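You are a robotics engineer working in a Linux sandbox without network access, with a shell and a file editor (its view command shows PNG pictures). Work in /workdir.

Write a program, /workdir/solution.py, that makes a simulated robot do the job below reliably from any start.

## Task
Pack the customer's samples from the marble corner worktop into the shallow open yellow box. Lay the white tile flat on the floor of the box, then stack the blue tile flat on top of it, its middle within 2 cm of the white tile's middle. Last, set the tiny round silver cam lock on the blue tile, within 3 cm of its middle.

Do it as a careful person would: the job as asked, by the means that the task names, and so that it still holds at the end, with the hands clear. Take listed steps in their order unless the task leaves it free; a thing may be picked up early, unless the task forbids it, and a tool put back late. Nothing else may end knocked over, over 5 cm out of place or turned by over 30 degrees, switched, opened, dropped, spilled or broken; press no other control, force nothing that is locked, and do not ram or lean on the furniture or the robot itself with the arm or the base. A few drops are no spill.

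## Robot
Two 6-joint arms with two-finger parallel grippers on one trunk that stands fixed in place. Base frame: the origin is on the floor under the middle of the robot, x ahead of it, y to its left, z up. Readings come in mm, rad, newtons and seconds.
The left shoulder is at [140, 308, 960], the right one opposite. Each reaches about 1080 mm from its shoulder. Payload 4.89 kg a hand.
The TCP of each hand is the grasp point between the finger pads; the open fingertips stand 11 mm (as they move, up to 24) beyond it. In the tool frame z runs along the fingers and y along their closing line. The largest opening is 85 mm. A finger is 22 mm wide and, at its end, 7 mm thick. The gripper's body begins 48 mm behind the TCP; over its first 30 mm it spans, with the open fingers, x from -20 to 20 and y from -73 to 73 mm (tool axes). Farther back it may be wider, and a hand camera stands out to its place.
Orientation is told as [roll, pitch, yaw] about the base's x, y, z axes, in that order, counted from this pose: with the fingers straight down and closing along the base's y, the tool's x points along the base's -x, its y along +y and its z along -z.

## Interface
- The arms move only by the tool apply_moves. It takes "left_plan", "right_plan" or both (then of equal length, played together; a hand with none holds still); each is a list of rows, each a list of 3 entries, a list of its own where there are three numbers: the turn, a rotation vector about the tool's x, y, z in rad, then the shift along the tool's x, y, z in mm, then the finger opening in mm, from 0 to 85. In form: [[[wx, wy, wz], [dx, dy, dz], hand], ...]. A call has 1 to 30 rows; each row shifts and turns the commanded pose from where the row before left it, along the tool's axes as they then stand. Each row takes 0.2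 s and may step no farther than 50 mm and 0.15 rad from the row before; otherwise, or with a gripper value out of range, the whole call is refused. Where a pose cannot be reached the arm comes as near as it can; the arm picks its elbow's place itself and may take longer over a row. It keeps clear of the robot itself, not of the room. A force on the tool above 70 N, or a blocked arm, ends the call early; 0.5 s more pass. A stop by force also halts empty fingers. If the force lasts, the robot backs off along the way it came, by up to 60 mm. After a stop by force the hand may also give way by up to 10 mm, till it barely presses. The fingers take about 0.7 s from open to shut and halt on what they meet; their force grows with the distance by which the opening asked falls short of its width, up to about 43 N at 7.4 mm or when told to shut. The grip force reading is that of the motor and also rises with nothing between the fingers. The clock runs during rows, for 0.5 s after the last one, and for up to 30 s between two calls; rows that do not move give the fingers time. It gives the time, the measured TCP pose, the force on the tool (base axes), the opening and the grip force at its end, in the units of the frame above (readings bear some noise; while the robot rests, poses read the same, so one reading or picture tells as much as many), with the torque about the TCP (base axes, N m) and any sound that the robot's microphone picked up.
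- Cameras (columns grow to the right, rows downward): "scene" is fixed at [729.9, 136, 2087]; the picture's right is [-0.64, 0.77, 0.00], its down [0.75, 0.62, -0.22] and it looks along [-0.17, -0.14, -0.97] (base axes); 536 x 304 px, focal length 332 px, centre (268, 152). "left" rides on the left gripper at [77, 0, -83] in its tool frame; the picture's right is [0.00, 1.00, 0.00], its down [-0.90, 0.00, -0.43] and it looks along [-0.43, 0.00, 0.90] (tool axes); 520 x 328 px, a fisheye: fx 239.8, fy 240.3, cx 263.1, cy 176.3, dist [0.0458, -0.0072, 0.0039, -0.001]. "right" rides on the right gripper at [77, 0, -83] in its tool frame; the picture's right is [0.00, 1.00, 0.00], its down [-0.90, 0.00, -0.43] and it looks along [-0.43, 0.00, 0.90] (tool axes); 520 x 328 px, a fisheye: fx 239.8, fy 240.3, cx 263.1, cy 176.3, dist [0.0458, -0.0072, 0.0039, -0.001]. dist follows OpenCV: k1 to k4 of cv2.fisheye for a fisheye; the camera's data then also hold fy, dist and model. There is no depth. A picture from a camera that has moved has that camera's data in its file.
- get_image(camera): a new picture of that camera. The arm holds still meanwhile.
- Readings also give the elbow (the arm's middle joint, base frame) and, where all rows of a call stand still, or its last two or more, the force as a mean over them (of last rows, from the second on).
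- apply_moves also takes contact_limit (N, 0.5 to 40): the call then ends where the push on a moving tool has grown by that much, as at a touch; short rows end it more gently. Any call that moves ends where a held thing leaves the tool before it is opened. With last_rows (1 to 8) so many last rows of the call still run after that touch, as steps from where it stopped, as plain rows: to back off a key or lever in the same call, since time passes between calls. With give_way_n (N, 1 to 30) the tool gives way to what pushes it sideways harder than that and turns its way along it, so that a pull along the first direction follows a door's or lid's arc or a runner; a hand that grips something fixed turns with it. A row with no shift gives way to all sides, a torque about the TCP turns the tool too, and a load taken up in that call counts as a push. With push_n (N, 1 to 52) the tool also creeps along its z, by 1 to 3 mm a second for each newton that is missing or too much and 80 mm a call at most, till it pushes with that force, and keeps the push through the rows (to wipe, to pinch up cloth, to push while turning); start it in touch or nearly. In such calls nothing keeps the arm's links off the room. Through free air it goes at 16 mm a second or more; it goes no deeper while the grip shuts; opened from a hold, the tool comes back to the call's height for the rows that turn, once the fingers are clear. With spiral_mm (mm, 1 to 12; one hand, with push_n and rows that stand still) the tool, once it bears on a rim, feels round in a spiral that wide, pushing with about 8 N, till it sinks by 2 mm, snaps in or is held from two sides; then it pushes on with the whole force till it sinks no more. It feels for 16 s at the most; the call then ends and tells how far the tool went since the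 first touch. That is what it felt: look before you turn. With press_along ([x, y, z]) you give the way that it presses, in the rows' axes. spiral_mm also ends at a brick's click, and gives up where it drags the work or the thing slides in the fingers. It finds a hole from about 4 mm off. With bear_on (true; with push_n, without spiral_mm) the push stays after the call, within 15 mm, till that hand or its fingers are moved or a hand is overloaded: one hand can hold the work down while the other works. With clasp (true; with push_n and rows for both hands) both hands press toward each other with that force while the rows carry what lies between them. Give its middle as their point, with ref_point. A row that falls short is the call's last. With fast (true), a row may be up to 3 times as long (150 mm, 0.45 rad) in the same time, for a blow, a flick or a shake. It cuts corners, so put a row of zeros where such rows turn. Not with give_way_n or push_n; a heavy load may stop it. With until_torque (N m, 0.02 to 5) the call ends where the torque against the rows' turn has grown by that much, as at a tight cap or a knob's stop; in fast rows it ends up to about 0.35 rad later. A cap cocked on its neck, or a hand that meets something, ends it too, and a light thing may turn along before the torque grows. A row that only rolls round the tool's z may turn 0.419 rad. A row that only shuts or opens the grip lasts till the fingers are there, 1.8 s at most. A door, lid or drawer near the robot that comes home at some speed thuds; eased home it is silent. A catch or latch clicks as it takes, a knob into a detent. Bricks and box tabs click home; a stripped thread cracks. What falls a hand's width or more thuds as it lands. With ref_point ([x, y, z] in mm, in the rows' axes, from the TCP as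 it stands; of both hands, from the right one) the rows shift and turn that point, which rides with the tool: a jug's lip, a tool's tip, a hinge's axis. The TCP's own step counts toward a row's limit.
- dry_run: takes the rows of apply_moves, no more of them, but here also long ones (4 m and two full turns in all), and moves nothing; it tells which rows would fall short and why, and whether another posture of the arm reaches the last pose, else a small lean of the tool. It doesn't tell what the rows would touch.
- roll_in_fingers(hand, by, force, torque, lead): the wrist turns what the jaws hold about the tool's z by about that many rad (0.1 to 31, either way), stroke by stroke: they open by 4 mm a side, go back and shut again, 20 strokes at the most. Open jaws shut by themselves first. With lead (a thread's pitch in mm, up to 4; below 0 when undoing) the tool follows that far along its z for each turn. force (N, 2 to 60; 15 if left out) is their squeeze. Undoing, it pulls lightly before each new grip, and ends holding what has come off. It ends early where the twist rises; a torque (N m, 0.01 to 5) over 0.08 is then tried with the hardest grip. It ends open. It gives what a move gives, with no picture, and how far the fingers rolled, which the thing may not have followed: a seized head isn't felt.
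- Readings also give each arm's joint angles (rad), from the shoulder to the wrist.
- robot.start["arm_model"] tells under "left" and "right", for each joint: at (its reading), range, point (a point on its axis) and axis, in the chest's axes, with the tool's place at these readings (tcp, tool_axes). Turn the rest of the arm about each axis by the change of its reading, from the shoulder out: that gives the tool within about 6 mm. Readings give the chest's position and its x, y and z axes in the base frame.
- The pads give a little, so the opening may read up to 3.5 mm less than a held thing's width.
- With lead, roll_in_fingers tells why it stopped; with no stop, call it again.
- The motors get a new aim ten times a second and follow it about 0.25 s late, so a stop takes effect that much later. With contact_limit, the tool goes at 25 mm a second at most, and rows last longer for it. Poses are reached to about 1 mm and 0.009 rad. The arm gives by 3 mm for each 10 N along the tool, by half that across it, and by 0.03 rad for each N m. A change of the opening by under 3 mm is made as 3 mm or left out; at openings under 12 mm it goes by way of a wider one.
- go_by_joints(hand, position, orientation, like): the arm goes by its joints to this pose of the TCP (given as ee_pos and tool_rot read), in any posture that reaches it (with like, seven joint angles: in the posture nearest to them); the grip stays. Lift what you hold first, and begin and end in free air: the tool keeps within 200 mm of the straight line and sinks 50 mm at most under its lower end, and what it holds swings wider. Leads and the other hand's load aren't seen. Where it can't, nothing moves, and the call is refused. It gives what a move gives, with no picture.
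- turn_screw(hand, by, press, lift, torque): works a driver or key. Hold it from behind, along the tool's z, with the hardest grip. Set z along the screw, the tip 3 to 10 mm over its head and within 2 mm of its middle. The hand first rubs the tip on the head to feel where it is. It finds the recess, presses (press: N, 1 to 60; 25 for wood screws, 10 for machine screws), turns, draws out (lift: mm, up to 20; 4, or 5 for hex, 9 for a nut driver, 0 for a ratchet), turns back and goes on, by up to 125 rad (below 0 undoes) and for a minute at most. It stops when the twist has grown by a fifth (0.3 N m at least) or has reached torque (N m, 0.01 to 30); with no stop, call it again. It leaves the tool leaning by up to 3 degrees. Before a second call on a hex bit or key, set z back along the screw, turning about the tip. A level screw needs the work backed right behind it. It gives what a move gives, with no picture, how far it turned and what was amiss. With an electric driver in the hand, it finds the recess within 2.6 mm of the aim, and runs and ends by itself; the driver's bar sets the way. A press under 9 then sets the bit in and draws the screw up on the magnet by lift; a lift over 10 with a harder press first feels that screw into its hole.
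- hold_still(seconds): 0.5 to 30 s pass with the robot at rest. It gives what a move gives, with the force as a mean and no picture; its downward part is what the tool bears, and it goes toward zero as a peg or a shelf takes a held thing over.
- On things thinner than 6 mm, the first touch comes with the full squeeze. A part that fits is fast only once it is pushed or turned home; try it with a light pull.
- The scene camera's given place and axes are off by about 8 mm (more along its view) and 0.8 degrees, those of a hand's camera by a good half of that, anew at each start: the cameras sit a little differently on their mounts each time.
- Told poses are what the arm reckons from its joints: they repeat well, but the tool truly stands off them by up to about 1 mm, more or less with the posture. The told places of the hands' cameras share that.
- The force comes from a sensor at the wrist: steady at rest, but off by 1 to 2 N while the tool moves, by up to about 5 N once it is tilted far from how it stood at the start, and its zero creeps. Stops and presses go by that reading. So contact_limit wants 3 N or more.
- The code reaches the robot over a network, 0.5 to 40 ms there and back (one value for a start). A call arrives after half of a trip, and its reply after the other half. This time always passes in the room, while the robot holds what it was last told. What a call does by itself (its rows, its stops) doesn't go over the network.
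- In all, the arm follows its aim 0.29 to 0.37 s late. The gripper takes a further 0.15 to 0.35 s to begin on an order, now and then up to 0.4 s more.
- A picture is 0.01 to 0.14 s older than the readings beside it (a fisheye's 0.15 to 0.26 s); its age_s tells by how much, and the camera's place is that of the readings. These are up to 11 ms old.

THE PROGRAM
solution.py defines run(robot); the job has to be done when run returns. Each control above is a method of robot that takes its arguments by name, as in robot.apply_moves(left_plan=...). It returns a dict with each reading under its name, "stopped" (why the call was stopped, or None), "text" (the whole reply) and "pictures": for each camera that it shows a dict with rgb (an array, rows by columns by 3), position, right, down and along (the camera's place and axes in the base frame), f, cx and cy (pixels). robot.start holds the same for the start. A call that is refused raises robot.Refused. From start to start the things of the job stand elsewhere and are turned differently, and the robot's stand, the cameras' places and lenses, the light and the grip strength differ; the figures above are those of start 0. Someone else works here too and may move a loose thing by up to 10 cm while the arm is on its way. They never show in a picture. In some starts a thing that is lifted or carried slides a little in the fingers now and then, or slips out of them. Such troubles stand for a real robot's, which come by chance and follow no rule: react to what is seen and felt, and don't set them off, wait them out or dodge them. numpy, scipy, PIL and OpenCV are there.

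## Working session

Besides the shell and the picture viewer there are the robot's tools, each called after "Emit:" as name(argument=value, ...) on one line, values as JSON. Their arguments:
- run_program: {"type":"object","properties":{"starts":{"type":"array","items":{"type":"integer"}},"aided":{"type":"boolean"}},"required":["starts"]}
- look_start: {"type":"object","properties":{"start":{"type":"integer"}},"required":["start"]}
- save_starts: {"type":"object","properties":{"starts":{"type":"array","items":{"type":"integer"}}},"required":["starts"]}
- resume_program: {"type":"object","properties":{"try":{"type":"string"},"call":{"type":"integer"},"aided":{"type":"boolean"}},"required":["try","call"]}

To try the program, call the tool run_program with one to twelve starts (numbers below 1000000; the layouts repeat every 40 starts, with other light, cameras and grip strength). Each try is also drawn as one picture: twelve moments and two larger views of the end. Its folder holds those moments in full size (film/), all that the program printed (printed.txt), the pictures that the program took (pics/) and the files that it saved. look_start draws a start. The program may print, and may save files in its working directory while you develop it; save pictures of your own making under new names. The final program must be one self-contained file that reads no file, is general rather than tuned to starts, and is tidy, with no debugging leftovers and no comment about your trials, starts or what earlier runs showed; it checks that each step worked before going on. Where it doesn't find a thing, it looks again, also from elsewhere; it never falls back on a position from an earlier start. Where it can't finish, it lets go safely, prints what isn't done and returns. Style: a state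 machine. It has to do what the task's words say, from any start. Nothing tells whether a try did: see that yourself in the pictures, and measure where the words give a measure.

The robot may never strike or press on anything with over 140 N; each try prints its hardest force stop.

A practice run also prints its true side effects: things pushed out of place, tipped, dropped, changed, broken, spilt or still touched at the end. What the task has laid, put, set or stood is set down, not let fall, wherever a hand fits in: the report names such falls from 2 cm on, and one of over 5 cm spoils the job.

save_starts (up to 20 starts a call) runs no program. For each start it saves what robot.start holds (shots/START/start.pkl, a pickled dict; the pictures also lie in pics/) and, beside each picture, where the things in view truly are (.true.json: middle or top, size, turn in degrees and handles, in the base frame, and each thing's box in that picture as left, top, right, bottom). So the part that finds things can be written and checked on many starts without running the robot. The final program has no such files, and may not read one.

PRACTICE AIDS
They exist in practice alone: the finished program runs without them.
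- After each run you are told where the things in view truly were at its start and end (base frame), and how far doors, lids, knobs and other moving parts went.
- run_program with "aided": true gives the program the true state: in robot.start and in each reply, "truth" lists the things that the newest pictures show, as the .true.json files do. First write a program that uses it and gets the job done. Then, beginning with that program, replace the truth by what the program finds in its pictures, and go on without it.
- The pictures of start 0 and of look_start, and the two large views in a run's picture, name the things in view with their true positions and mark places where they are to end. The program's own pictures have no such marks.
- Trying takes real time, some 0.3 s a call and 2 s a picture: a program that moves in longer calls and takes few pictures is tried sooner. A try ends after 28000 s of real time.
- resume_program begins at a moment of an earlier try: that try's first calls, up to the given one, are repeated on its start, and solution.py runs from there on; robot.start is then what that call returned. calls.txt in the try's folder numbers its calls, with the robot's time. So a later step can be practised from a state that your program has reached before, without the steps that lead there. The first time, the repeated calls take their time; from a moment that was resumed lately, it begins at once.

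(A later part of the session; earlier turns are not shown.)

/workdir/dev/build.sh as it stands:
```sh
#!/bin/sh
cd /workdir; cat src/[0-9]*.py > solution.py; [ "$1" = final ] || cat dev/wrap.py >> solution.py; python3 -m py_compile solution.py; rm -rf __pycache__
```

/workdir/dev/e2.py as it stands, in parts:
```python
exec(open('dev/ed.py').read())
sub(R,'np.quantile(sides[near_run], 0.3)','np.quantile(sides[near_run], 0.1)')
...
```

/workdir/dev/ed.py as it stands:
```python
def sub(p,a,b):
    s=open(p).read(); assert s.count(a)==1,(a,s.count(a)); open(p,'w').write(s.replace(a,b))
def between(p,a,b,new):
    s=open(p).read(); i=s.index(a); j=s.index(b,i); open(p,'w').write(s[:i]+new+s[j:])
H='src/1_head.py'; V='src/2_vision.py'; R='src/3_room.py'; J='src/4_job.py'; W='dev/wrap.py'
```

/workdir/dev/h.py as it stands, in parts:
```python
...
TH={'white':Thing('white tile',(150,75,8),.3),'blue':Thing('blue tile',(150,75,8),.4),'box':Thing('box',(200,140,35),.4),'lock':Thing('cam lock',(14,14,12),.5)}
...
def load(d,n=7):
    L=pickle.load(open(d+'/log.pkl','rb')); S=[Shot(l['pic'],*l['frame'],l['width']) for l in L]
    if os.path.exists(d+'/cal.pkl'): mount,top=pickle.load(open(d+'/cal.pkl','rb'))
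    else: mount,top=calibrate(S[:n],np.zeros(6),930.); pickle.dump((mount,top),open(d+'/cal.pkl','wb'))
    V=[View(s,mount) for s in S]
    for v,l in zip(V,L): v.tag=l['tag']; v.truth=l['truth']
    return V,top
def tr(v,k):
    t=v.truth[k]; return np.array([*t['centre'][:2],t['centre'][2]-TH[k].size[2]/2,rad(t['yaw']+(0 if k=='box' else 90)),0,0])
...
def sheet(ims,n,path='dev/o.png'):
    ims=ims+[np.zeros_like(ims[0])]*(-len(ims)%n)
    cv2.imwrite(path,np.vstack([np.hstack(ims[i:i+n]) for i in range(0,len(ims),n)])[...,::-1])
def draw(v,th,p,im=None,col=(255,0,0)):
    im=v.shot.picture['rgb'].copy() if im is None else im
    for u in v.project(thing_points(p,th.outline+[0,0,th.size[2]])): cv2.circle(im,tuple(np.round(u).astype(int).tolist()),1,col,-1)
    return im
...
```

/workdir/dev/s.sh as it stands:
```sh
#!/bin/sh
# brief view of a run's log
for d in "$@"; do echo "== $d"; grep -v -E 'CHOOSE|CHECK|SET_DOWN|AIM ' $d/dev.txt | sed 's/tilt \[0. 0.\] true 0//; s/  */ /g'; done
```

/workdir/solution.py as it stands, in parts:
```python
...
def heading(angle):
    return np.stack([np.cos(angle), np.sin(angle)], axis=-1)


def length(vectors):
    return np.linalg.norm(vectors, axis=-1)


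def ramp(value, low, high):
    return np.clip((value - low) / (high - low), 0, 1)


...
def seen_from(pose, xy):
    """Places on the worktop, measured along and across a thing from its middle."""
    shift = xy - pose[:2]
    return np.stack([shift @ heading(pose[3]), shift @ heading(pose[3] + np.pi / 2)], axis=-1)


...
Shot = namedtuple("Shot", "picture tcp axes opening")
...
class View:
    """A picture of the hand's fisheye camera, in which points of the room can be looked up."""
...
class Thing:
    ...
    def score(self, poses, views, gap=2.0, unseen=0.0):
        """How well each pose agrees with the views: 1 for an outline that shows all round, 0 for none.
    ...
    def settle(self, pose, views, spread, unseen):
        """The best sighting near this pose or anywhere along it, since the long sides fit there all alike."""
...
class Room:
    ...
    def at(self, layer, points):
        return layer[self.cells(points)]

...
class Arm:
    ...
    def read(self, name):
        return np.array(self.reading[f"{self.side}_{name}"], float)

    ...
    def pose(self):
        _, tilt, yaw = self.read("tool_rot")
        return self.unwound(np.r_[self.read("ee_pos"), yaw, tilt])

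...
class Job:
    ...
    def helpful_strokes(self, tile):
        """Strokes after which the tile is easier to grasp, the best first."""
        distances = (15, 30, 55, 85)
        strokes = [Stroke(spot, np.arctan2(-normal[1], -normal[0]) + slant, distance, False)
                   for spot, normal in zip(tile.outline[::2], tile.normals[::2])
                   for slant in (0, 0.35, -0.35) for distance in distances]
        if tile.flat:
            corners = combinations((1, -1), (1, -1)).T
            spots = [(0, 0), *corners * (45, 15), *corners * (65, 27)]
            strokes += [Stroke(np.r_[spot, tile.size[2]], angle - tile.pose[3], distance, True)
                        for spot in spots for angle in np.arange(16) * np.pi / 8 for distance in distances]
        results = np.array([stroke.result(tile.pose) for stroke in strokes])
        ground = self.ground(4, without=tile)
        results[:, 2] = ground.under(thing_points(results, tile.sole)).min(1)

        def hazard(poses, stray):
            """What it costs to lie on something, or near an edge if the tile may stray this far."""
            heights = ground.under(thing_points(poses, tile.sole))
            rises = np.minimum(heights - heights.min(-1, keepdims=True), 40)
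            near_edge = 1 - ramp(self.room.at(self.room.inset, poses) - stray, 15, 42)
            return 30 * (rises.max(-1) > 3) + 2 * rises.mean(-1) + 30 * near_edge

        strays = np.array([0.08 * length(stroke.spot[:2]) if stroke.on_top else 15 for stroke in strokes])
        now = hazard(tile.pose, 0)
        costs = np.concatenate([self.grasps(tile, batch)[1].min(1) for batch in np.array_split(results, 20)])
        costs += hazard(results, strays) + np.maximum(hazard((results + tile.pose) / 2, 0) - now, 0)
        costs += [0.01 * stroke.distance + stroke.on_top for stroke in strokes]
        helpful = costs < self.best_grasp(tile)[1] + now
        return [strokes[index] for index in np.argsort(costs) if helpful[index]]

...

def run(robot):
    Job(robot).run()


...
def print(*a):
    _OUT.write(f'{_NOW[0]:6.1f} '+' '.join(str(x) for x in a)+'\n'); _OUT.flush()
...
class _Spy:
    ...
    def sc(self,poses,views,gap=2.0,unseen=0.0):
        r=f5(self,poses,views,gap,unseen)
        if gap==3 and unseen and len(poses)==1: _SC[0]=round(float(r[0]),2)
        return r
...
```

Emit:
run_program(starts=[20,25,27,60,65,67], aided=true)

```text
start 20: the program ran to its end; ended at 204 s after 133 calls; force stops 0; side effects: none; picture: runs/045_start20/film.png
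truly, at the start (base frame, mm): wall tile middle [842.0, 257.0, 934.0], turned 163.0 degrees; kit tray top [551.0, -406.0, 934.0], turned -31.0 degrees; wall tile middle [834.0, -153.0, 934.0], turned -90.0 degrees; cam lock middle [727.0, -381.0, 936.0], turned -160.0 degrees; kit tray middle [551.0, -406.0, 947.0], turned -31.0 degrees
truly, at the end (base frame, mm): wall tile middle [550.0, -408.0, 938.0], turned -121.0 degrees; kit tray top [551.0, -406.0, 934.0], turned -31.0 degrees; wall tile middle [550.0, -409.0, 946.0], turned -121.0 degrees; cam lock middle [550.0, -410.0, 956.0], turned -161.0 degrees; kit tray middle [551.0, -406.0, 947.0], turned -31.0 degrees; left base top drawer middle [597.0, -344.0, 787.0], slid to 0.0 (shut 0.0, open 380.0)
truly, parts that move: left base top drawer slides from 0 (shut) to 380 (open) mm: 0 at the start, 0 to 0 on the way, 0 at the end; left base middle drawer slides from 0 (shut) to 380 (open) mm: 0 at the start, 0 to 0 on the way, 0 at the end
The white tile slipped out of the fingers. / Both tiles and the cam lock are packed. | cpu 21 MB 326 pushes 0 surveys 1 end 460.0

start 25: the program ran to its end; ended at 292 s after 160 calls; force stops 0; side effects: none; picture: runs/045_start25/film.png
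truly, at the start (base frame, mm): wall tile middle [904.0, 233.0, 934.0], turned -173.0 degrees; kit tray top [640.0, -233.0, 934.0], turned -21.0 degrees; wall tile middle [906.0, -79.0, 934.0], turned -90.0 degrees; cam lock middle [720.0, -428.0, 936.0], turned -37.0 degrees; kit tray middle [640.0, -233.0, 947.0], turned -21.0 degrees; left base top drawer middle [647.0, -344.0, 787.0], slid to 0.0 (shut 0.0, open 380.0)
truly, at the end (base frame, mm): wall tile middle [639.0, -233.0, 938.0], turned -111.0 degrees; kit tray top [640.0, -233.0, 934.0], turned -21.0 degrees; wall tile middle [640.0, -233.0, 946.0], turned -111.0 degrees; cam lock middle [641.0, -235.0, 956.0], turned -37.0 degrees; kit tray middle [640.0, -233.0, 947.0], turned -21.0 degrees; left base top drawer middle [647.0, -344.0, 787.0], slid to 0.0 (shut 0.0, open 380.0)
truly, parts that move: left base top drawer slides from 0 (shut) to 380 (open) mm: 0 at the start, 0 to 0 on the way, 0 at the end; right sink cupboard door turns from 0 (shut) to 100 (open) degrees: 0 at the start, 0 to 0 on the way, 0 at the end
   SHORT left [900.8 255.5 976.4   2.6   0. ] [-0.4 - / Both tiles and the cam lock are packed. | cpu 27 MB 328 pushes 3 surveys 1 end 512.0

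start 27: the program ran to its end; ended at 230 s after 139 calls; force stops 0; side effects: none; picture: runs/045_start27/film.png
truly, at the start (base frame, mm): wall tile middle [839.0, 140.0, 934.0], turned 26.0 degrees; kit tray top [580.0, -190.0, 934.0], turned -90.0 degrees; wall tile middle [792.0, -212.0, 934.0], turned -90.0 degrees; cam lock middle [551.0, -332.0, 936.0], turned 143.0 degrees; kit tray middle [580.0, -190.0, 947.0], turned -90.0 degrees
truly, at the end (base frame, mm): wall tile middle [580.0, -190.0, 938.0], turned -1.0 degrees; kit tray top [580.0, -190.0, 934.0], turned -90.0 degrees; wall tile middle [579.0, -190.0, 946.0], turned -1.0 degrees; cam lock middle [578.0, -191.0, 956.0], turned 139.0 degrees; kit tray middle [580.0, -190.0, 947.0], turned -90.0 degrees; left base top drawer middle [597.0, -344.0, 787.0], slid to 0.0 (shut 0.0, open 380.0)
truly, parts that move: left base top drawer slides from 0 (shut) to 380 (open) mm: 0 at the start, 0 to 0 on the way, 0 at the end; left base middle drawer slides from 0 (shut) to 380 (open) mm: 0 at the start, 0 to 0 on the way, 0 at the end
   SHORT left [892.9   7.5 969.5   2.3   0.3] [-0.8 - / Both tiles and the cam lock are packed. | cpu 23 MB 324 pushes 2 surveys 1 end 462.0

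start 60: the program ran to its end; ended at 163 s after 105 calls; force stops 0; side effects: none; picture: runs/045_start60/film.png
truly, at the start (base frame, mm): wall tile middle [842.0, 257.0, 934.0], turned 163.0 degrees; kit tray top [551.0, -406.0, 934.0], turned -31.0 degrees; wall tile middle [834.0, -153.0, 934.0], turned -90.0 degrees; cam lock middle [727.0, -381.0, 936.0], turned -160.0 degrees; kit tray middle [551.0, -406.0, 947.0], turned -31.0 degrees; left base top drawer middle [598.0, -343.0, 787.0], slid to 0.0 (shut 0.0, open 380.0)
truly, at the end (base frame, mm): wall tile middle [548.0, -407.0, 938.0], turned -122.0 degrees; kit tray top [551.0, -406.0, 934.0], turned -31.0 degrees; wall tile middle [548.0, -408.0, 946.0], turned -121.0 degrees; cam lock middle [548.0, -409.0, 956.0], turned 178.0 degrees; kit tray middle [551.0, -406.0, 947.0], turned -31.0 degrees; left base top drawer middle [598.0, -343.0, 787.0], slid to 0.0 (shut 0.0, open 380.0)
truly, parts that move: left base top drawer slides from 0 (shut) to 380 (open) mm: 0 at the start, 0 to 0 on the way, 0 at the end
Both tiles and the cam lock are packed. | cpu 18 MB 331 pushes 0 surveys 1 end 462.0

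start 65: the program ran to its end; ended at 291 s after 165 calls; force stops 0; side effects: none; picture: runs/045_start65/film.png
truly, at the start (base frame, mm): wall tile middle [904.0, 233.0, 934.0], turned -173.0 degrees; kit tray top [640.0, -233.0, 934.0], turned -21.0 degrees; wall tile middle [906.0, -79.0, 934.0], turned -90.0 degrees; cam lock middle [720.0, -428.0, 936.0], turned -37.0 degrees; kit tray middle [640.0, -233.0, 947.0], turned -21.0 degrees
truly, at the end (base frame, mm): wall tile middle [639.0, -233.0, 938.0], turned 69.0 degrees; kit tray top [640.0, -233.0, 934.0], turned -21.0 degrees; wall tile middle [642.0, -233.0, 946.0], turned -111.0 degrees; cam lock middle [641.0, -232.0, 956.0], turned -37.0 degrees; kit tray middle [640.0, -233.0, 947.0], turned -21.0 degrees; left base top drawer middle [647.0, -344.0, 787.0], slid to 0.0 (shut 0.0, open 380.0)
truly, parts that move: left base top drawer slides from 0 (shut) to 380 (open) mm: 0 at the start, 0 to 0 on the way, 0 at the end; right sink cupboard door turns from 0 (shut) to 100 (open) degrees: 0 at the start, 0 to 0 on the way, 0 at the end
   SHORT left [875.9 138.  976.1   2.4   0. ] [-0.6 - /    SHORT left [908.  184.5 976.    2.5   0. ] [ 0.1 - / Both tiles and the cam lock are packed. | cpu 28 MB 329 pushes 3 surveys 1 end 512.0

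start 67: the program ran to its end; ended at 204 s after 121 calls; force stops 0; side effects: none; picture: runs/045_start67/film.png
truly, at the start (base frame, mm): wall tile middle [839.0, 140.0, 934.0], turned 26.0 degrees; kit tray top [580.0, -190.0, 934.0], turned -90.0 degrees; wall tile middle [792.0, -212.0, 934.0], turned -90.0 degrees; cam lock middle [551.0, -332.0, 936.0], turned 143.0 degrees; kit tray middle [580.0, -190.0, 947.0], turned -90.0 degrees; left base top drawer middle [598.0, -343.0, 787.0], slid to 0.0 (shut 0.0, open 380.0)
truly, at the end (base frame, mm): wall tile middle [579.0, -190.0, 938.0], turned 0.0 degrees; kit tray top [580.0, -190.0, 934.0], turned -90.0 degrees; wall tile middle [577.0, -188.0, 946.0], turned -1.0 degrees; cam lock middle [578.0, -189.0, 956.0], turned 134.0 degrees; kit tray middle [580.0, -190.0, 947.0], turned -90.0 degrees; left base top drawer middle [598.0, -343.0, 787.0], slid to 0.0 (shut 0.0, open 380.0)
truly, parts that move: left base top drawer slides from 0 (shut) to 380 (open) mm: 0 at the start, 0 to 0 on the way, 0 at the end; left base middle drawer slides from 0 (shut) to 380 (open) mm: 0 at the start, 0 to 0 on the way, 0 at the end
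Both tiles and the cam lock are packed. | cpu 21 MB 324 pushes 1 surveys 1 end 462.0
```

```bash
cd /workdir && for s in 20 25 60 65; do dev/s.sh runs/045_start$s | grep -v -E "box v|key |blue|cam lock|BLUE|CAM|inspect" | head -42 | cut -c1-170; done
```

```text
== runs/045_start20
 0.0 PREPARE 
 5.8 SURVEY 
 45.5 find white tile v10 n11 0.54 [840.8 256.1 931. ] err [ 1.2 -0.8 1. ] -0.1 
 45.5 LOCATE WHITE 
 65.5 find white tile v11 n1 0.69 [841.4 254.7 931. ] err [2.4 0.1 1. ] -0.8 
 65.5 GRASP WHITE 
 69.7 feel False F 3.9 1.8 above end; pose [834.6 232.8 944.4] [-107.8 35.3]
 72.8 fingers v12 True err [2.3 0.3 1.1] -0.8 tilt [0.1 0. ] true 0
 72.8 CARRY WHITE 
 81.9 STOP row 30 (right hand): the held thing left the tool; [690.8, -256.7, 960.5] [ 0.5 34.5 -53.6] w 60.5 was 74.8 F [-0.8, 1.8, 2.1]
 81.9 The white tile slipped out of the fingers.
 81.9 RECOVER WHITE 
 86.7 truth white [842.0, 257.0, 934.0] -> [680.0, -235.0, 934.0] -143.0 tilt 0
 90.9 find white tile v14 n1 0.80 [ 678.9 -235.3 931. ] err [-0.5 -1.1 1. ] -0.1 
 101.2 LOCATE WHITE 
 104.7 find white tile v18 n1 0.78 [ 678.9 -235.1 931. ] err [-0.6 -0.9 1. ] -0.4 
 104.7 GRASP WHITE 
 109.3 feel True F 1.0 2.5 above end; pose [ 679. -234.9 940.6] [-53.6 0. ]
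 113.3 fingers v19 True err [-1.5 -0.1 0.1] -0.6 
 113.3 CARRY WHITE 
 127.8 feel True F -1.6 6.6 above end; pose [ 549.5 -407.2 949.1] [-31.6 0. ]
 135.1 truth white [551.0, -409.0, 984.0] -> [550.0, -408.0, 938.0] -121.0 tilt 0
 135.1 find white tile v21 n1 0.64 [ 549.2 -408.7 935. ] err [-0.3 -1. 1. ] -0.2 
 143.8 feel True F 0.9 2.3 above end; pose [ 832.1 -154.5 940.4] [0.2 0.1]
 147.2 fingers v23 True err [-1.7 0.6 -0. ] 0.2 
 161.5 feel True F -0.9 6.5 above end; pose [ 548.9 -408.1 957.2] [-31.2 -0.4]
 180.8 feel True F 0.4 2.4 above end; pose [ 726.8 -381.7 952.5] [-0.2 0.1]
 192.3 feel True F 0.5 6.1 above end; pose [ 549.4 -409.8 974.6] [-1. -0.1]
 198.5 truth lock [550.0, -409.0, 979.0] -> [550.0, -410.0, 956.0] -161.0 tilt 0
== runs/045_start25
 0.0 PREPARE 
 5.6 SURVEY 
 42.8 find white tile v10 n11 0.44 [904.1 232.9 932.4] err [0.1 0.1 2.4] 0.2 
 42.8 LOCATE WHITE 
 62.3 find white tile v11 n1 0.63 [905.3 231.8 932.4] err [1.3 1.2 2.4] -0.6 
 62.3 PUSH WHITE 
 62.3 push left [-71. -37.5] -154.0 (55, False) tilt 20.0 cost now 28.5 expect [882.3 219.8 75.6]
 77.2 feel False F 0.1 0.7 above end; pose [972.3 174.7 952.1] [139.2 20.2]
 91.7 truth white [904.0, 233.0, 934.0] -> [891.0, 292.0, 934.0] -172.0 tilt 0
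 99.3 find white tile v13 n1 0.66 [892.6 291.1 932.4] err [1.1 1.4 2.4] 0.2 
 102.3 find white tile v14 n2 0.79 [892.6 290.9 932.4] err [1.3 1.4 2.4] 0.2 
 102.3 LOCATE WHITE 
 104.6 find white tile v15 n1 0.78 [892.2 291.5 932.4] err [0.7 1.1 2.4] 0.3 
 104.6 PUSH WHITE 
 104.6 push left [ 45. -15.] -90.0 (85, True) tilt 0.0 cost now 31.0 expect [889.9 207. 95.4]
 119.3 feel True F 2.4 5.6 above end; pose [900.2 338.4 962.7] [149.2 0.1]
 123.2 SHORT left [900.8 255.5 976.4 2.6 0. ] [-0.4 -2.5 -5.2 0. 0. ]
 132.6 truth white [891.0, 292.0, 934.0] -> [893.0, 210.0, 934.0] -171.0 tilt 0
 140.2 find white tile v17 n1 0.70 [894.1 209.5 932.4] err [0.7 1. 2.4] 0.0 
 140.2 LOCATE WHITE 
 142.7 find white tile v18 n1 0.69 [893.8 208.9 932.4] err [1.2 0.6 2.4] 0.2 
 142.7 PUSH WHITE 
 142.7 push left [ 75. -22.3] -81.0 (85, False) tilt 0.0 cost now 27.1 expect [892. 128.3 87.7]
 157.2 feel True F 1.6 5.4 above end; pose [900.3 308.4 954.5] [146.1 0. ]
 173.1 truth white [893.0, 210.0, 934.0] -> [887.0, 129.0, 934.0] 173.0 tilt 0
 180.4 find white tile v20 n1 0.71 [888.7 128.7 932.4] err [0.1 1.7 2.4] 0.5 
 186.3 LOCATE WHITE 
 192.1 find white tile v22 n1 0.73 [888.1 128. 932.4] err [0.9 1.2 2.4] 0.6 
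 192.1 GRASP WHITE 
 196.8 feel True F 0.6 3.2 above end; pose [885.6 105.2 947.1] [-96.5 34.9]
 200.1 fingers v23 True err [1.1 0.4 2.2] -0.3 tilt [-0.1 0. ] true 0
 200.1 CARRY WHITE 
 214.8 feel True F -0.5 6.5 above end; pose [ 661.2 -242.2 954.7] [-21.2 35.4]
 222.0 truth white [638.0, -232.0, 982.0] -> [639.0, -233.0, 938.0] -111.0 tilt 0
 222.0 find white tile v25 n1 0.46 [ 641.6 -234.6 936.4] err [ 3. -0.6 2.4] -0.7 
 231.4 feel True F 1.3 3.0 above end; pose [904.4 -79.3 944.2] [ 0.1 -10.1]
 234.8 fingers v27 True err [1.1 0.1 2. ] 0.0 tilt [-0.1 0. ] true 0
 246.7 feel True F 0.7 5.9 above end; pose [ 639.8 -233.2 960.3] [-20.9 -9.7]
 267.8 feel True F 0.8 2.5 above end; pose [ 721.4 -427.5 953.9] [ 0. -0.1]
 279.6 feel True F 0.7 6.1 above end; pose [ 643. -234.5 976. ] [ 8.8 -0.3]
 285.8 truth lock [641.0, -233.0, 981.0] -> [641.0, -235.0, 956.0] -37.0 tilt 0
== runs/045_start60
 0.0 PREPARE 
 4.0 SURVEY 
 42.6 find white tile v10 n11 0.49 [841.2 256. 930.4] err [ 1.2 -0.5 0.4] -0.3 
 42.6 LOCATE WHITE 
 61.8 find white tile v11 n1 0.70 [841.3 255.6 930.4] err [ 1.6 -0.3 0.4] -0.8 
 61.8 GRASP WHITE 
 67.5 feel True F 1.7 2.5 above end; pose [834. 234. 944.4] [-107.9 35. ]
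 70.7 fingers v12 True err [ 2.6 0.4 -0.4] -0.9 
 70.7 CARRY WHITE 
 87.5 feel True F 2.3 7.1 above end; pose [ 569.6 -420.5 952.6] [-31.9 35.6]
 94.6 truth white [549.0, -405.0, 980.0] -> [548.0, -407.0, 938.0] -122.0 tilt 0
 94.6 find white tile v14 n1 0.48 [ 547.5 -407.3 934.4] err [-0.2 -0.5 0.4] 0.2 
 103.2 feel True F 0.5 3.0 above end; pose [ 833.6 -154.5 940.5] [0. 0.1]
 107.2 fingers v16 True err [-0.8 -0.4 -0. ] 0.0 
 121.3 feel True F -1.6 7.2 above end; pose [ 547.6 -407.6 957. ] [-31.3 -0.2]
 140.2 feel True F 1.1 3.0 above end; pose [ 727.5 -382. 952.4] [0.1 0. ]
 151.7 feel True F 1.8 6.6 above end; pose [ 548.8 -409.5 974.3] [-1.1 -0.1]
 157.7 truth lock [548.0, -407.0, 979.0] -> [548.0, -409.0, 956.0] 178.0 tilt 0
== runs/045_start65
 0.0 PREPARE 
 5.8 SURVEY 
 43.6 find white tile v10 n11 0.39 [902.4 234.8 931.2] err [-2. -1.3 1.2] 0.4 
 43.6 LOCATE WHITE 
 64.3 find white tile v11 n1 0.51 [904. 233.3 931.2] err [-0.3 0. 1.2] 1.0 
 64.3 PUSH WHITE 
 64.3 push left [-45. 15.] -113.0 (55, True) tilt 0.0 cost now 28.8 expect [884.4 182.2 96.1]
 79.0 feel True F 1.5 6.1 above end; pose [895.6 187. 962. ] [139.2 0. ]
 82.0 SHORT left [875.9 138. 976.1 2.4 0. ] [-0.6 -2.4 -6.2 0. 0. ]
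 91.1 truth white [904.0, 233.0, 934.0] -> [891.0, 199.0, 934.0] -173.0 tilt 0
 98.6 find white tile v13 n1 0.65 [890.3 199.8 931.2] err [-0.8 -0.6 1.2] 0.9 
 101.2 find white tile v14 n2 0.71 [890.5 199.4 931.2] err [-0.4 -0.4 1.2] 0.8 
 101.2 LOCATE WHITE 
 103.5 find white tile v15 n1 0.63 [890.2 199.6 931.2] err [-0.7 -0.7 1.2] 0.8 
 103.5 PUSH WHITE 
 103.5 push left [ 65. -27.] -90.0 (85, True) tilt 0.0 cost now 26.0 expect [883.8 116.6 92.3]
 117.5 feel True F 1.0 6.1 above end; pose [908. 267.7 962. ] [144.8 0. ]
 121.2 SHORT left [908. 184.5 976. 2.5 0. ] [ 0.1 -2. -5.8 0. -0. ]
 130.4 truth white [891.0, 199.0, 934.0] -> [891.0, 129.0, 934.0] -173.0 tilt 0
 137.8 find white tile v17 n1 0.54 [890.5 129.4 931.2] err [-0.5 -0.4 1.2] 0.8 
 143.2 LOCATE WHITE 
 149.2 find white tile v19 n1 0.68 [890.4 129.7 931.2] err [-0.7 -0.5 1.2] 0.2 
 149.2 PUSH WHITE 
 149.2 push left [ 75. -22.3] -63.0 (85, False) tilt 20.0 cost now 22.7 expect [899.8 64.2 74.2]
 162.9 feel True F 0.7 6.1 above end; pose [894.9 224.7 956.3] [140.5 20.1]
 178.2 truth white [891.0, 129.0, 934.0] -> [881.0, 77.0, 934.0] 153.0 tilt 0
 182.1 find white tile v21 n1 0.59 [880.4 78.2 931.2] err [-0.8 -1.1 1.2] -0.0 
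 184.5 find white tile v22 n2 0.65 [879.6 77.3 931.2] err [ 0.3 -1.4 1.2] 0.2 
 188.6 LOCATE WHITE 
 192.7 find white tile v24 n1 0.60 [879.7 77.3 931.2] err [ 0.4 -1.3 1.2] 0.5 
 192.7 GRASP WHITE 
 197.5 feel True F -0.8 2.1 above end; pose [877.6 73.2 943.5] [ 64. -20.]
 200.6 fingers v25 True err [-0.1 -0.1 -0. ] 0.1 
 200.6 CARRY WHITE 
 215.7 feel True F -2.9 5.5 above end; pose [ 635.3 -232. 951.9] [-21.4 -20. ]
 223.2 truth white [640.0, -234.0, 984.0] -> [639.0, -233.0, 938.0] 69.0 tilt 0
 223.2 find white tile v27 n1 0.58 [ 638.6 -231.9 935.2] err [ 0.8 -0.9 1.2] -0.2 
 233.6 feel True F 0.4 2.7 above end; pose [900.5 -78.1 942.7] [ 0.5 -10. ]
 236.7 fingers v29 True err [-2.6 0.7 0.5] 0.0 
 248.5 feel True F 0.2 6.2 above end; pose [ 637. -230.8 958.8] [-21.2 -10.5]
 267.7 feel True F 0.0 2.9 above end; pose [ 720.2 -426.5 953.1] [ 0.1 -0.1]
```

View /workdir/runs/045_start25/film.png

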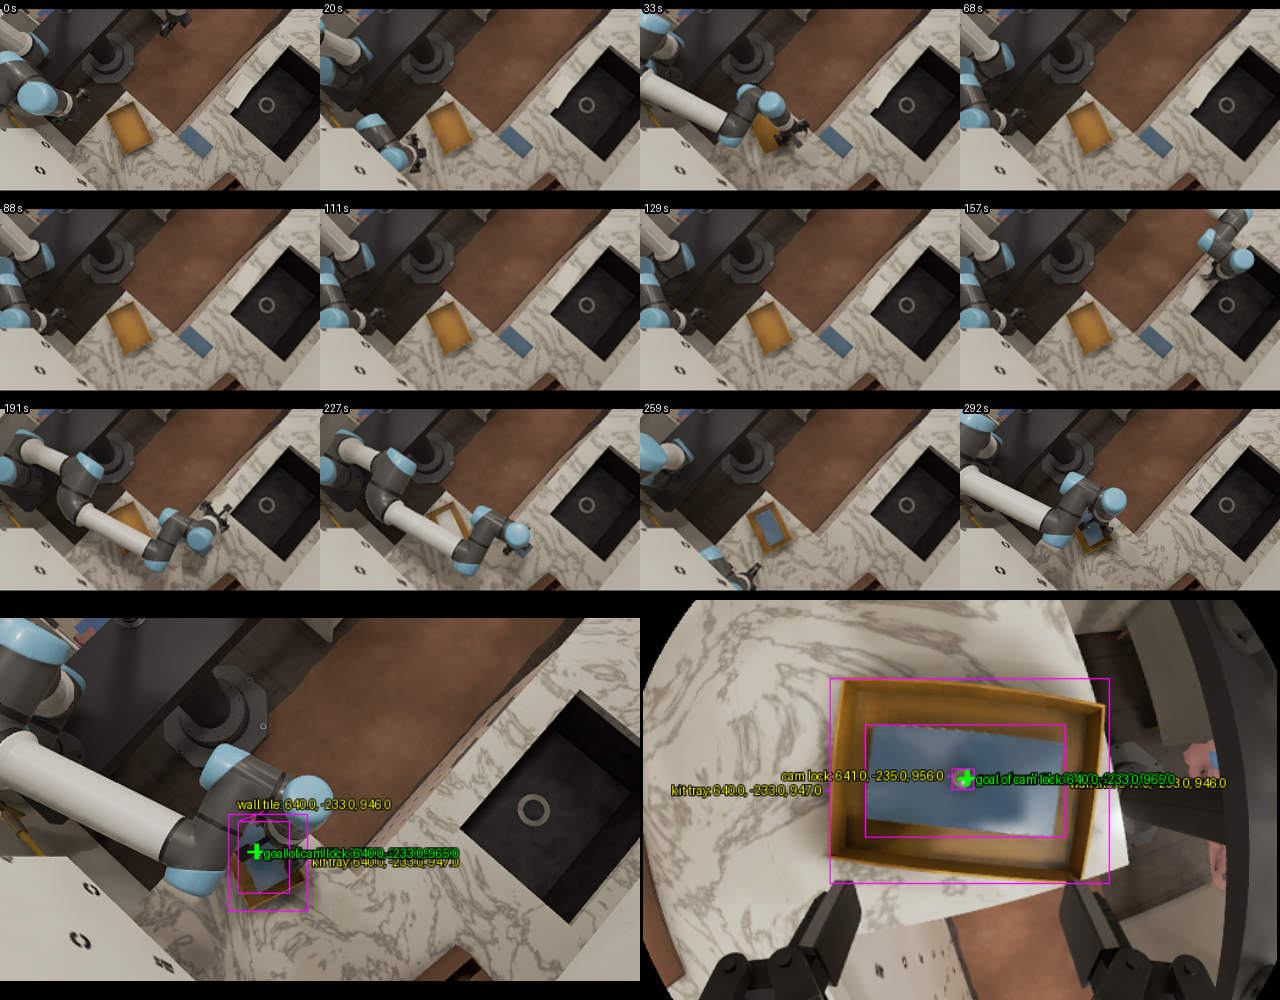

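```bash
cd /workdir && cat > dev/e3.py <<'E'
exec(open('dev/ed.py').read())
between(J,'''            near_edge = 1 - ramp(self.room.at(self.room.inset, poses) - stray''','        now = hazard(','''            inset = self.room.at(self.room.inset, poses)
            near_edge = np.maximum(42 + stray - inset, 0) + 100 * (inset < 12)
            return 30 * (rises.max(-1) > 3) + 2 * rises.mean(-1) + near_edge

        strays = np.array([0.15 * length(stroke.spot[:2]) if stroke.on_top else 35 for stroke in strokes])
''')
sub(W,'''def run(robot):''','''INJECT=False
def _inject():
    g=Job.grasp; done=set(); rng=np.random.default_rng()
    def grasp(self):
        it=self.item
        if not it.small and it.name not in done:
            done.add(it.name); d=rng.choice([-1,1])*rng.uniform(30,80); it.pose=it.pose+np.r_[d*heading(it.pose[3]),0,0,0,0]; print('   INJECT',round(d))
        return g(self)
    Job.grasp=grasp
def run(robot):
    if INJECT: _inject()''')
E
python dev/e3.py; cat > dev/t3.py <<'E'
exec(open('/workdir/dev/h.py').read())
for d in sys.argv[1:]:
    L=pickle.load(open(d+'/log.pkl','rb')); mount,top=pickle.load(open(d+'/cal.pkl','rb'))
    for i,l in enumerate(L):
        if 'expected' not in l: continue
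        v=View(Shot(l['pic'],*l['frame'],l['width']),mount); k=l['name'].split()[0]; th=TH[k]; e=l['expected']; v.truth=l['truth']
        off=seen_from(e,tr(v,k)[:2])[0]
        sh=np.arange(-90,91,3.); sc=th.score(e+sh[:,None]*np.r_[heading(e[3]),0,0,0,0],[v])
        p,s=th.settle(e,[v],(2,2,0,.01,0,0),0)
        near=np.abs(sh)<15
        print(d[5:],i,k,f'true off {off:5.0f} found {seen_from(e,p[:2])[0]:5.0f} score {s:.2f} near {sc[near].max():.2f} far {sc[~near].max():.2f} at {sh[~near][sc[~near].argmax()]:.0f}')
E
python dev/t3.py runs/045_start*; dev/build.sh; sed -i 's/^INJECT=False/INJECT=True/' solution.py
```

```text
045_start20 12 white true off    -2 found     0 score 0.24 near 0.21 far 0.13 at -18
045_start20 19 white true off     1 found    -0 score 0.37 near 0.35 far 0.17 at -18
045_start20 23 blue true off     2 found     0 score 0.62 near 0.62 far 0.30 at -15
045_start25 23 white true off    -1 found   -36 score 0.23 near 0.04 far 0.09 at -36
045_start25 27 blue true off    -1 found     1 score 0.54 near 0.52 far 0.26 at -15
045_start27 19 white true off    -1 found     2 score 0.31 near 0.25 far 0.18 at -21
045_start27 23 blue true off     1 found     1 score 0.60 near 0.59 far 0.29 at -15
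045_start60 12 white true off    -3 found    -2 score 0.30 near 0.17 far 0.11 at -18
045_start60 16 blue true off     1 found     0 score 0.56 near 0.56 far 0.24 at 18
045_start65 25 white true off    -0 found     2 score 0.30 near 0.14 far -0.02 at -18
045_start65 29 blue true off     3 found     4 score 0.52 near 0.49 far 0.23 at -15
045_start67 15 white true off    -1 found    -1 score 0.42 near 0.31 far 0.34 at -18
045_start67 19 blue true off     2 found    -0 score 0.61 near 0.61 far 0.29 at -15
```

Emit:
run_program(starts=[61,62,63,64,66,68,69,100], aided=true)

```text
start 61: the program ran to its end; ended at 247 s after 170 calls; force stops 0; side effects: wall tile was let fall 4 cm into its place; picture: runs/046_start61/film.png
truly, at the start (base frame, mm): wall tile middle [766.0, 8.0, 934.0], turned 38.0 degrees; kit tray top [553.0, -367.0, 934.0], turned -82.0 degrees; wall tile middle [914.0, -154.0, 934.0], turned -90.0 degrees; cam lock middle [713.0, -388.0, 936.0], turned 32.0 degrees; kit tray middle [553.0, -367.0, 947.0], turned -82.0 degrees; left base top drawer middle [498.0, -343.0, 787.0], slid to 0.0 (shut 0.0, open 380.0)
truly, at the end (base frame, mm): wall tile middle [552.0, -369.0, 938.0], turned 7.0 degrees; kit tray top [553.0, -367.0, 934.0], turned -82.0 degrees; wall tile middle [551.0, -370.0, 946.0], turned -172.0 degrees; cam lock middle [550.0, -370.0, 956.0], turned 42.0 degrees; kit tray middle [553.0, -367.0, 947.0], turned -82.0 degrees; left base top drawer middle [498.0, -343.0, 787.0], slid to 0.0 (shut 0.0, open 380.0); hinge plate middle [695.0, -448.0, 1412.0], turned -176.0 degrees; hinge plate middle [697.0, -515.0, 1412.0], turned -180.0 degrees; electrical box middle [771.0, -478.0, 1438.0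], turned 177.0 degrees
truly, parts that move: left base top drawer slides from 0 (shut) to 380 (open) mm: 0 at the start, 0 to 0 on the way, 0 at the end
The fingers didn't get a proper hold of the white til / The white tile slipped out of the fingers. / The white tile slipped out of the fingers. / The white tile slipped out of the fingers. / The fingers didn't get a proper hold of the blue tile / Both tiles and the cam lock are packed. | cpu 29 MB 326 pushes 0 surveys 1 end 358.0

start 62: the program ran to its end; ended at 285 s after 168 calls; force stops 0; side effects: none; picture: runs/046_start62/film.png
truly, at the start (base frame, mm): wall tile middle [1015.0, 12.0, 934.0], turned -129.0 degrees; kit tray top [530.0, -446.0, 934.0], turned -96.0 degrees; wall tile middle [762.0, -29.0, 934.0], turned -90.0 degrees; kit tray middle [530.0, -446.0, 947.0], turned -96.0 degrees
truly, at the end (base frame, mm): wall tile middle [528.0, -448.0, 938.0], turned 174.0 degrees; kit tray top [530.0, -446.0, 934.0], turned -96.0 degrees; wall tile middle [527.0, -445.0, 946.0], turned -6.0 degrees; cam lock middle [526.0, -446.0, 956.0], turned 174.0 degrees; kit tray middle [530.0, -446.0, 947.0], turned -96.0 degrees; left base top drawer middle [497.0, -344.0, 787.0], slid to 0.0 (shut 0.0, open 380.0)
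truly, parts that move: left base top drawer slides from 0 (shut) to 380 (open) mm: 0 at the start, 0 to 0 on the way, 0 at the end
   SHORT right [1017.3  -79.2  966.2    2.6    0.6] [ /    SHORT right [1017.3  -79.2  942.3    2.6    0.6] [ /    SHORT right [1017.3  -79.2  949.2    2.6    0.6] [ / The fingers didn't get a proper hold of the white til /    SHORT right [ 485.8 -441.7 1048.2   -3.3    0.3] [ /    SHORT right [ 529.2 -439.3  996.9    1.5    0.6] [ / The fingers didn't get a proper hold of the blue tile / Both tiles and the cam lock are packed. | cpu 28 MB 326 pushes 1 surveys 1 end 362.0

start 63: the program ran to its end; ended at 274 s after 167 calls; force stops 0; side effects: none; picture: runs/046_start63/film.png
truly, at the start (base frame, mm): wall tile middle [1029.0, 3.0, 934.0], turned 74.0 degrees; kit tray top [453.0, -306.0, 934.0], turned 63.0 degrees; wall tile middle [843.0, -45.0, 934.0], turned -90.0 degrees; cam lock middle [657.0, -398.0, 936.0], turned 153.0 degrees; kit tray middle [453.0, -306.0, 947.0], turned 63.0 degrees; left base top drawer middle [498.0, -343.0, 787.0], slid to 0.0 (shut 0.0, open 380.0)
truly, at the end (base frame, mm): wall tile middle [450.0, -308.0, 938.0], turned -28.0 degrees; kit tray top [453.0, -306.0, 934.0], turned 63.0 degrees; wall tile middle [450.0, -305.0, 946.0], turned -28.0 degrees; cam lock middle [449.0, -305.0, 956.0], turned 154.0 degrees; kit tray middle [453.0, -306.0, 947.0], turned 63.0 degrees; left base top drawer middle [498.0, -343.0, 787.0], slid to 0.0 (shut 0.0, open 380.0)
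truly, parts that move: left base top drawer slides from 0 (shut) to 380 (open) mm: 0 at the start, 0 to 0 on the way, 0 at the end; left base middle drawer slides from 0 (shut) to 380 (open) mm: 0 at the start, 0 to 0 on the way, 0 at the end
NOTE the right upper arm leant on something, up to 11 /    SHORT right [1023.6  -24.   967.1    3.2    0.6] [ / NOTE the right upper arm leant on something, up to 9  / NOTE the right upper arm leant on something, up to 36 / NOTE hardest press of base, trunk or arm so far 36 N  /    SHORT right [1023.6  -24.   943.1    3.2    0.6] [ / NOTE the right upper arm leant on something, up to 57 /    SHORT right [1023.6  -24.   950.1    3.2    0.6] [ / The fingers didn't get a proper hold of the white til / NOTE the right upper arm leant on something, up to 56 / The fingers didn't get a proper hold of the blue tile / Both tiles and the cam lock are packed. | cpu 28 MB 330 pushes 1 surveys 1 end 336.0

start 64: the program ran to its end; ended at 260 s after 193 calls; force stops 0; side effects: none; picture: runs/046_start64/film.png
truly, at the start (base frame, mm): wall tile middle [888.0, 47.0, 934.0], turned 165.0 degrees; kit tray top [504.0, -344.0, 934.0], turned -115.0 degrees; wall tile middle [782.0, -168.0, 934.0], turned -90.0 degrees; cam lock middle [759.0, -467.0, 936.0], turned -127.0 degrees; kit tray middle [504.0, -344.0, 947.0], turned -115.0 degrees
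truly, at the end (base frame, mm): kit tray top [504.0, -344.0, 934.0], turned -115.0 degrees; wall tile middle [504.0, -349.0, 946.0], turned -25.0 degrees; cam lock middle [503.0, -350.0, 956.0], turned -129.0 degrees; kit tray middle [504.0, -344.0, 947.0], turned -115.0 degrees; left base top drawer middle [548.0, -343.0, 787.0], slid to 0.0 (shut 0.0, open 380.0); hinge plate middle [745.0, -448.0, 1412.0], turned -176.0 degrees
truly, parts that move: left base top drawer slides from 0 (shut) to 380 (open) mm: 0 at the start, 0 to 0 on the way, 0 at the end; left base middle drawer slides from 0 (shut) to 380 (open) mm: 0 at the start, 0 to 0 on the way, 0 at the end
The fingers didn't get a proper hold of the white til / The fingers didn't get a proper hold of the blue tile / The blue tile slipped out of the fingers. / The cam lock slipped out of the fingers. / Both tiles and the cam lock are packed. | cpu 31 MB 326 pushes 0 surveys 1 end 376.0

start 66: the program ran to its end; ended at 196 s after 144 calls; force stops 0; side effects: none; picture: runs/046_start66/film.png
truly, at the start (base frame, mm): wall tile middle [876.0, 68.0, 934.0], turned 95.0 degrees; kit tray top [542.0, -219.0, 934.0], turned -13.0 degrees; wall tile middle [770.0, -190.0, 934.0], turned -90.0 degrees; cam lock middle [583.0, -438.0, 936.0], turned -62.0 degrees; kit tray middle [542.0, -219.0, 947.0], turned -13.0 degrees
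truly, at the end (base frame, mm): kit tray top [542.0, -219.0, 934.0], turned -13.0 degrees; wall tile middle [543.0, -219.0, 946.0], turned -103.0 degrees; cam lock middle [544.0, -218.0, 956.0], turned -76.0 degrees; kit tray middle [542.0, -219.0, 947.0], turned -13.0 degrees; left base top drawer middle [548.0, -343.0, 787.0], slid to 0.0 (shut 0.0, open 380.0); hinge plate middle [745.0, -448.0, 1412.0], turned -176.0 degrees
truly, parts that move: left base top drawer slides from 0 (shut) to 380 (open) mm: 0 at the start, 0 to 0 on the way, 0 at the end
The fingers didn't get a proper hold of the white til / The fingers didn't get a proper hold of the blue tile / Both tiles and the cam lock are packed. | cpu 23 MB 327 pushes 0 surveys 1 end 412.0

start 68: the program ran to its end; ended at 285 s after 183 calls; force stops 0; side effects: none; picture: runs/046_start68/film.png
truly, at the start (base frame, mm): wall tile middle [1044.0, 87.0, 934.0], turned 98.0 degrees; kit tray top [475.0, -316.0, 934.0], turned -107.0 degrees; wall tile middle [836.0, -109.0, 934.0], turned -90.0 degrees; cam lock middle [647.0, -295.0, 936.0], turned -37.0 degrees; kit tray middle [475.0, -316.0, 947.0], turned -107.0 degrees; left base top drawer middle [498.0, -343.0, 787.0], slid to 0.0 (shut 0.0, open 380.0)
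truly, at the end (base frame, mm): wall tile middle [476.0, -315.0, 938.0], turned -17.0 degrees; kit tray top [475.0, -316.0, 934.0], turned -107.0 degrees; wall tile middle [476.0, -314.0, 946.0], turned -18.0 degrees; cam lock middle [476.0, -312.0, 956.0], turned -33.0 degrees; kit tray middle [475.0, -316.0, 947.0], turned -107.0 degrees; left base top drawer middle [498.0, -343.0, 787.0], slid to 0.0 (shut 0.0, open 380.0)
truly, parts that move: left base top drawer slides from 0 (shut) to 380 (open) mm: 0 at the start, 0 to 0 on the way, 0 at the end; left base middle drawer slides from 0 (shut) to 380 (open) mm: 0 at the start, 0 to 0 on the way, 0 at the end
   SHORT left [980.4  54.3 984.5   2.3   0.6] [ 2.2   /    SHORT left [902.7  23.6 969.6   2.3   0.6] [-1.6 - /    SHORT right [984.9  58.  967.3   3.3   0.6] [-12.3 /    SHORT right [984.9  58.  943.3   3.3   0.6] [-10.7 /    SHORT right [984.9  58.  950.3   3.3   0.6] [-10.9 / The fingers didn't get a proper hold of the white til / The fingers didn't get a proper hold of the blue tile / The blue tile slipped out of the fingers. / Both tiles and the cam lock are packed. | cpu 31 MB 327 pushes 1 surveys 1 end 362.0

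start 69: the program ran to its end; ended at 257 s after 166 calls; force stops 0; side effects: none; picture: runs/046_start69/film.png
truly, at the start (base frame, mm): wall tile middle [951.0, 21.0, 934.0], turned 134.0 degrees; kit tray top [568.0, -393.0, 934.0], turned -98.0 degrees; wall tile middle [720.0, -167.0, 934.0], turned -90.0 degrees; cam lock middle [661.0, -237.0, 936.0], turned -61.0 degrees; kit tray middle [568.0, -393.0, 947.0], turned -98.0 degrees
truly, at the end (base frame, mm): wall tile middle [570.0, -393.0, 938.0], turned 172.0 degrees; kit tray top [568.0, -393.0, 934.0], turned -98.0 degrees; wall tile middle [572.0, -392.0, 946.0], turned -9.0 degrees; cam lock middle [571.0, -391.0, 956.0], turned -68.0 degrees; kit tray middle [568.0, -393.0, 947.0], turned -98.0 degrees; left base top drawer middle [548.0, -343.0, 787.0], slid to 0.0 (shut 0.0, open 380.0); faucet carton middle [992.0, -433.0, 1005.0], turned 171.0 degrees
truly, parts that move: left base top drawer slides from 0 (shut) to 380 (open) mm: 0 at the start, 0 to 0 on the way, 0 at the end
A finger came down on the white tile or on something  /    SHORT left [ 430.  510. 1035.   -0.    0.] [-3.2 - / The fingers didn't get a proper hold of the blue tile / Both tiles and the cam lock are packed. | cpu 27 MB 325 pushes 1 surveys 1 end 382.0

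start 100: the program ran to its end; ended at 265 s after 190 calls; force stops 0; side effects: none; picture: runs/046_start100/film.png
truly, at the start (base frame, mm): wall tile middle [842.0, 257.0, 934.0], turned 163.0 degrees; kit tray top [551.0, -406.0, 934.0], turned -31.0 degrees; wall tile middle [834.0, -153.0, 934.0], turned -90.0 degrees; cam lock middle [727.0, -381.0, 936.0], turned -160.0 degrees; kit tray middle [551.0, -406.0, 947.0], turned -31.0 degrees; left base top drawer middle [598.0, -343.0, 787.0], slid to 0.0 (shut 0.0, open 380.0); hinge plate middle [795.0, -448.0, 1412.0], turned -176.0 degrees
truly, at the end (base frame, mm): wall tile middle [551.0, -405.0, 938.0], turned -122.0 degrees; kit tray top [551.0, -406.0, 934.0], turned -31.0 degrees; wall tile middle [551.0, -405.0, 946.0], turned -121.0 degrees; cam lock middle [550.0, -403.0, 956.0], turned -169.0 degrees; kit tray middle [551.0, -406.0, 947.0], turned -31.0 degrees; left base top drawer middle [598.0, -343.0, 787.0], slid to 0.0 (shut 0.0, open 380.0); hinge plate middle [795.0, -448.0, 1412.0], turned -176.0 degrees; hinge plate middle [797.0, -515.0, 1412.0], turned -180.0 degrees
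truly, parts that move: left base top drawer slides from 0 (shut) to 380 (open) mm: 0 at the start, 0 to 0 on the way, 0 at the end; right sink cupboard door turns from 0 (shut) to 100 (open) degrees: 0 at the start, 0 to 0 on the way, 0 at the end
The fingers didn't get a proper hold of the white til /    SHORT right [ 583.1 -425.7  997.3   -0.5    0.6] [ / The fingers didn't get a proper hold of the blue tile / A finger came down on the blue tile or on something b / The blue tile slipped out of the fingers. / Both tiles and the cam lock are packed. | cpu 29 MB 326 pushes 0 surveys 1 end 462.0
```

```bash
cd /workdir && dev/s.sh runs/046_start63 | grep -v -E "box v|key |blue|cam lock|BLUE|CAM|inspect" | head -32 | cut -c1-190; python dev/t3.py runs/046_start* | grep -v "blue true off    *-*[0-4] "; cat > dev/t4.py <<'E'
exec(open('/workdir/dev/h.py').read())
ims=[]
for d in sys.argv[1:]:
    L=pickle.load(open(d+'/log.pkl','rb')); mount,top=pickle.load(open(d+'/cal.pkl','rb'))
    for i,l in enumerate(L):
        if 'expected' not in l or l['name']!='white tile': continue
        v=View(Shot(l['pic'],*l['frame'],l['width']),mount); im=cv2.resize(draw(v,TH['white'],l['expected']),(390,246)); cv2.putText(im,f'{d[5:]} {i}',(2,240),0,.5,(255,255,0)); ims.append(im)
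sheet(ims[:16],4)
E
python dev/t4.py runs/045_start{20,25,60,65,67} runs/046_start{62,64,66,68,100}
```

```text
== runs/046_start63
 0.0 PREPARE 
 5.4 SURVEY 
 43.7 find white tile v10 n11 0.23 [1026.6 3.4 931.6] err [2.4 0.2 1.6] -0.3 
 43.7 LOCATE WHITE 
 54.6 find white tile v11 n1 0.64 [1025.8 3.4 931.6] err [3.2 0.5 1.6] 0.2 
 54.6 PUSH WHITE 
 54.6 push left [ 60.1 -37.5] -126.0 (55, False) tilt 35.0 cost now 23.8 expect [1009.7 -21.3 185. ]
 73.0 feel True F 2.0 5.6 above end; pose [987.7 77.4 955.9] [133.3 35.1]
 86.5 truth white [1029.0, 3.0, 934.0] -> [1023.0, -24.0, 934.0] 92.0 tilt 0
 95.7 find white tile v13 n1 0.71 [1019.7 -23.3 931.6] err [ 3.2 -0.8 1.6] 0.1 
 103.4 LOCATE WHITE 
 111.3 find white tile v15 n1 0.65 [1020.3 -24.2 931.6] err [2.7 0.1 1.6] 1.1 
 111.3 GRASP WHITE 
 111.3 INJECT 56
 113.1 NOTE the right upper arm leant on something, up to 11 N [1011.6, -26.5, 970.3] [ 0.1 36.7 -177. ]
 113.1 SHORT right [1023.6 -24. 967.1 3.2 0.6] [-12. -2.5 3.2 -0. 0. ]
 113.9 NOTE the right upper arm leant on something, up to 9 N [1011.6, -26.4, 970.8] [ 0.1 36.7 -177. ]
 115.1 NOTE the right upper arm leant on something, up to 36 N [1012.1, -26.3, 967.9] [ -0.2 36.5 -176.7]
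 115.1 NOTE hardest press of base, trunk or arm so far 36 N [1012.1, -26.3, 967.9] [ -0.2 36.5 -176.7]
 115.1 SHORT right [1023.6 -24. 943.1 3.2 0.6] [-11.5 -2.3 24.8 0. 0. ]
 115.1 feel False F -1.6 24.8 above end; pose [1012.1 -26.3 967.9] [183.3 36.5]
 115.9 NOTE the right upper arm leant on something, up to 57 N [1012.5, -26.4, 968.4] [ -0.2 36.7 -176.7]
 115.9 SHORT right [1023.6 -24. 950.1 3.2 0.6] [-11.1 -2.4 18.3 0. 0. ]
 117.3 The fingers didn't get a proper hold of the white tile.
 119.3 NOTE the right upper arm leant on something, up to 56 N [1012.4, -28.0, 967.9] [ 0. 36.8 -177.1]
 131.7 find white tile v17 n1 0.51 [1019.9 -23.8 931.6] err [ 3.1 -0.3 1.6] -0.4 
 134.1 find white tile v18 n2 0.71 [1020. -23.7 931.6] err [ 3. -0.4 1.6] -0.3 
 142.2 LOCATE WHITE 
 150.8 find white tile v20 n1 0.68 [1020.4 -24.4 931.6] err [2.6 0.3 1.6] 1.1 
 150.8 GRASP WHITE 
 155.2 feel True F 0.9 2.2 above end; pose [997.9 -25.6 945.3] [183.3 34.9]
046_start100 12 white true off    59 found    32 score -0.19 near -0.42 far -0.33 at 63
046_start100 17 white true off     1 found    -2 score 0.23 near 0.10 far 0.07 at -15
046_start100 21 blue true off   -50 found   -51 score 0.35 near 0.11 far 0.27 at -51
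046_start61 12 white true off   -57 found   -58 score 0.46 near -0.03 far 0.42 at -57
046_start61 18 white true off     2 found     3 score 0.30 near 0.24 far -0.02 at 21
046_start61 23 white true off     3 found     1 score 0.49 near 0.40 far 0.14 at -15
046_start61 26 blue true off   -32 found   -38 score 0.42 near 0.09 far 0.37 at -36
046_start62 21 white true off    -1 found     2 score 0.07 near 0.04 far -0.15 at -18
046_start62 25 blue true off   -72 found   -34 score 0.23 near 0.09 far 0.26 at -72
046_start63 21 white true off    -3 found     1 score 0.28 near 0.17 far 0.19 at -69
046_start63 25 blue true off   -30 found   -32 score 0.64 near 0.14 far 0.45 at -30
046_start64 12 white true off    64 found    59 score 0.20 near -0.17 far 0.20 at 69
046_start64 18 white true off    -1 found    -3 score 0.14 near 0.12 far -0.13 at -21
046_start64 22 blue true off    61 found    64 score 0.22 near 0.12 far 0.20 at 63
046_start66 12 white true off   -51 found   -58 score 0.02 near -0.28 far -0.09 at -78
046_start66 17 white true off     0 found     2 score 0.01 near -0.19 far -0.28 at -84
046_start66 21 blue true off   -76 found   -36 score 0.20 near 0.04 far 0.23 at -75
046_start68 20 white true off    -0 found    -0 score 0.07 near 0.04 far 0.35 at -84
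046_start68 24 blue true off   -49 found   -49 score 0.39 near 0.17 far 0.39 at -48
046_start69 20 white true off    -0 found     1 score 0.17 near 0.13 far 0.08 at -33
046_start69 24 blue true off    58 found    62 score 0.10 near 0.00 far 0.08 at 63
```

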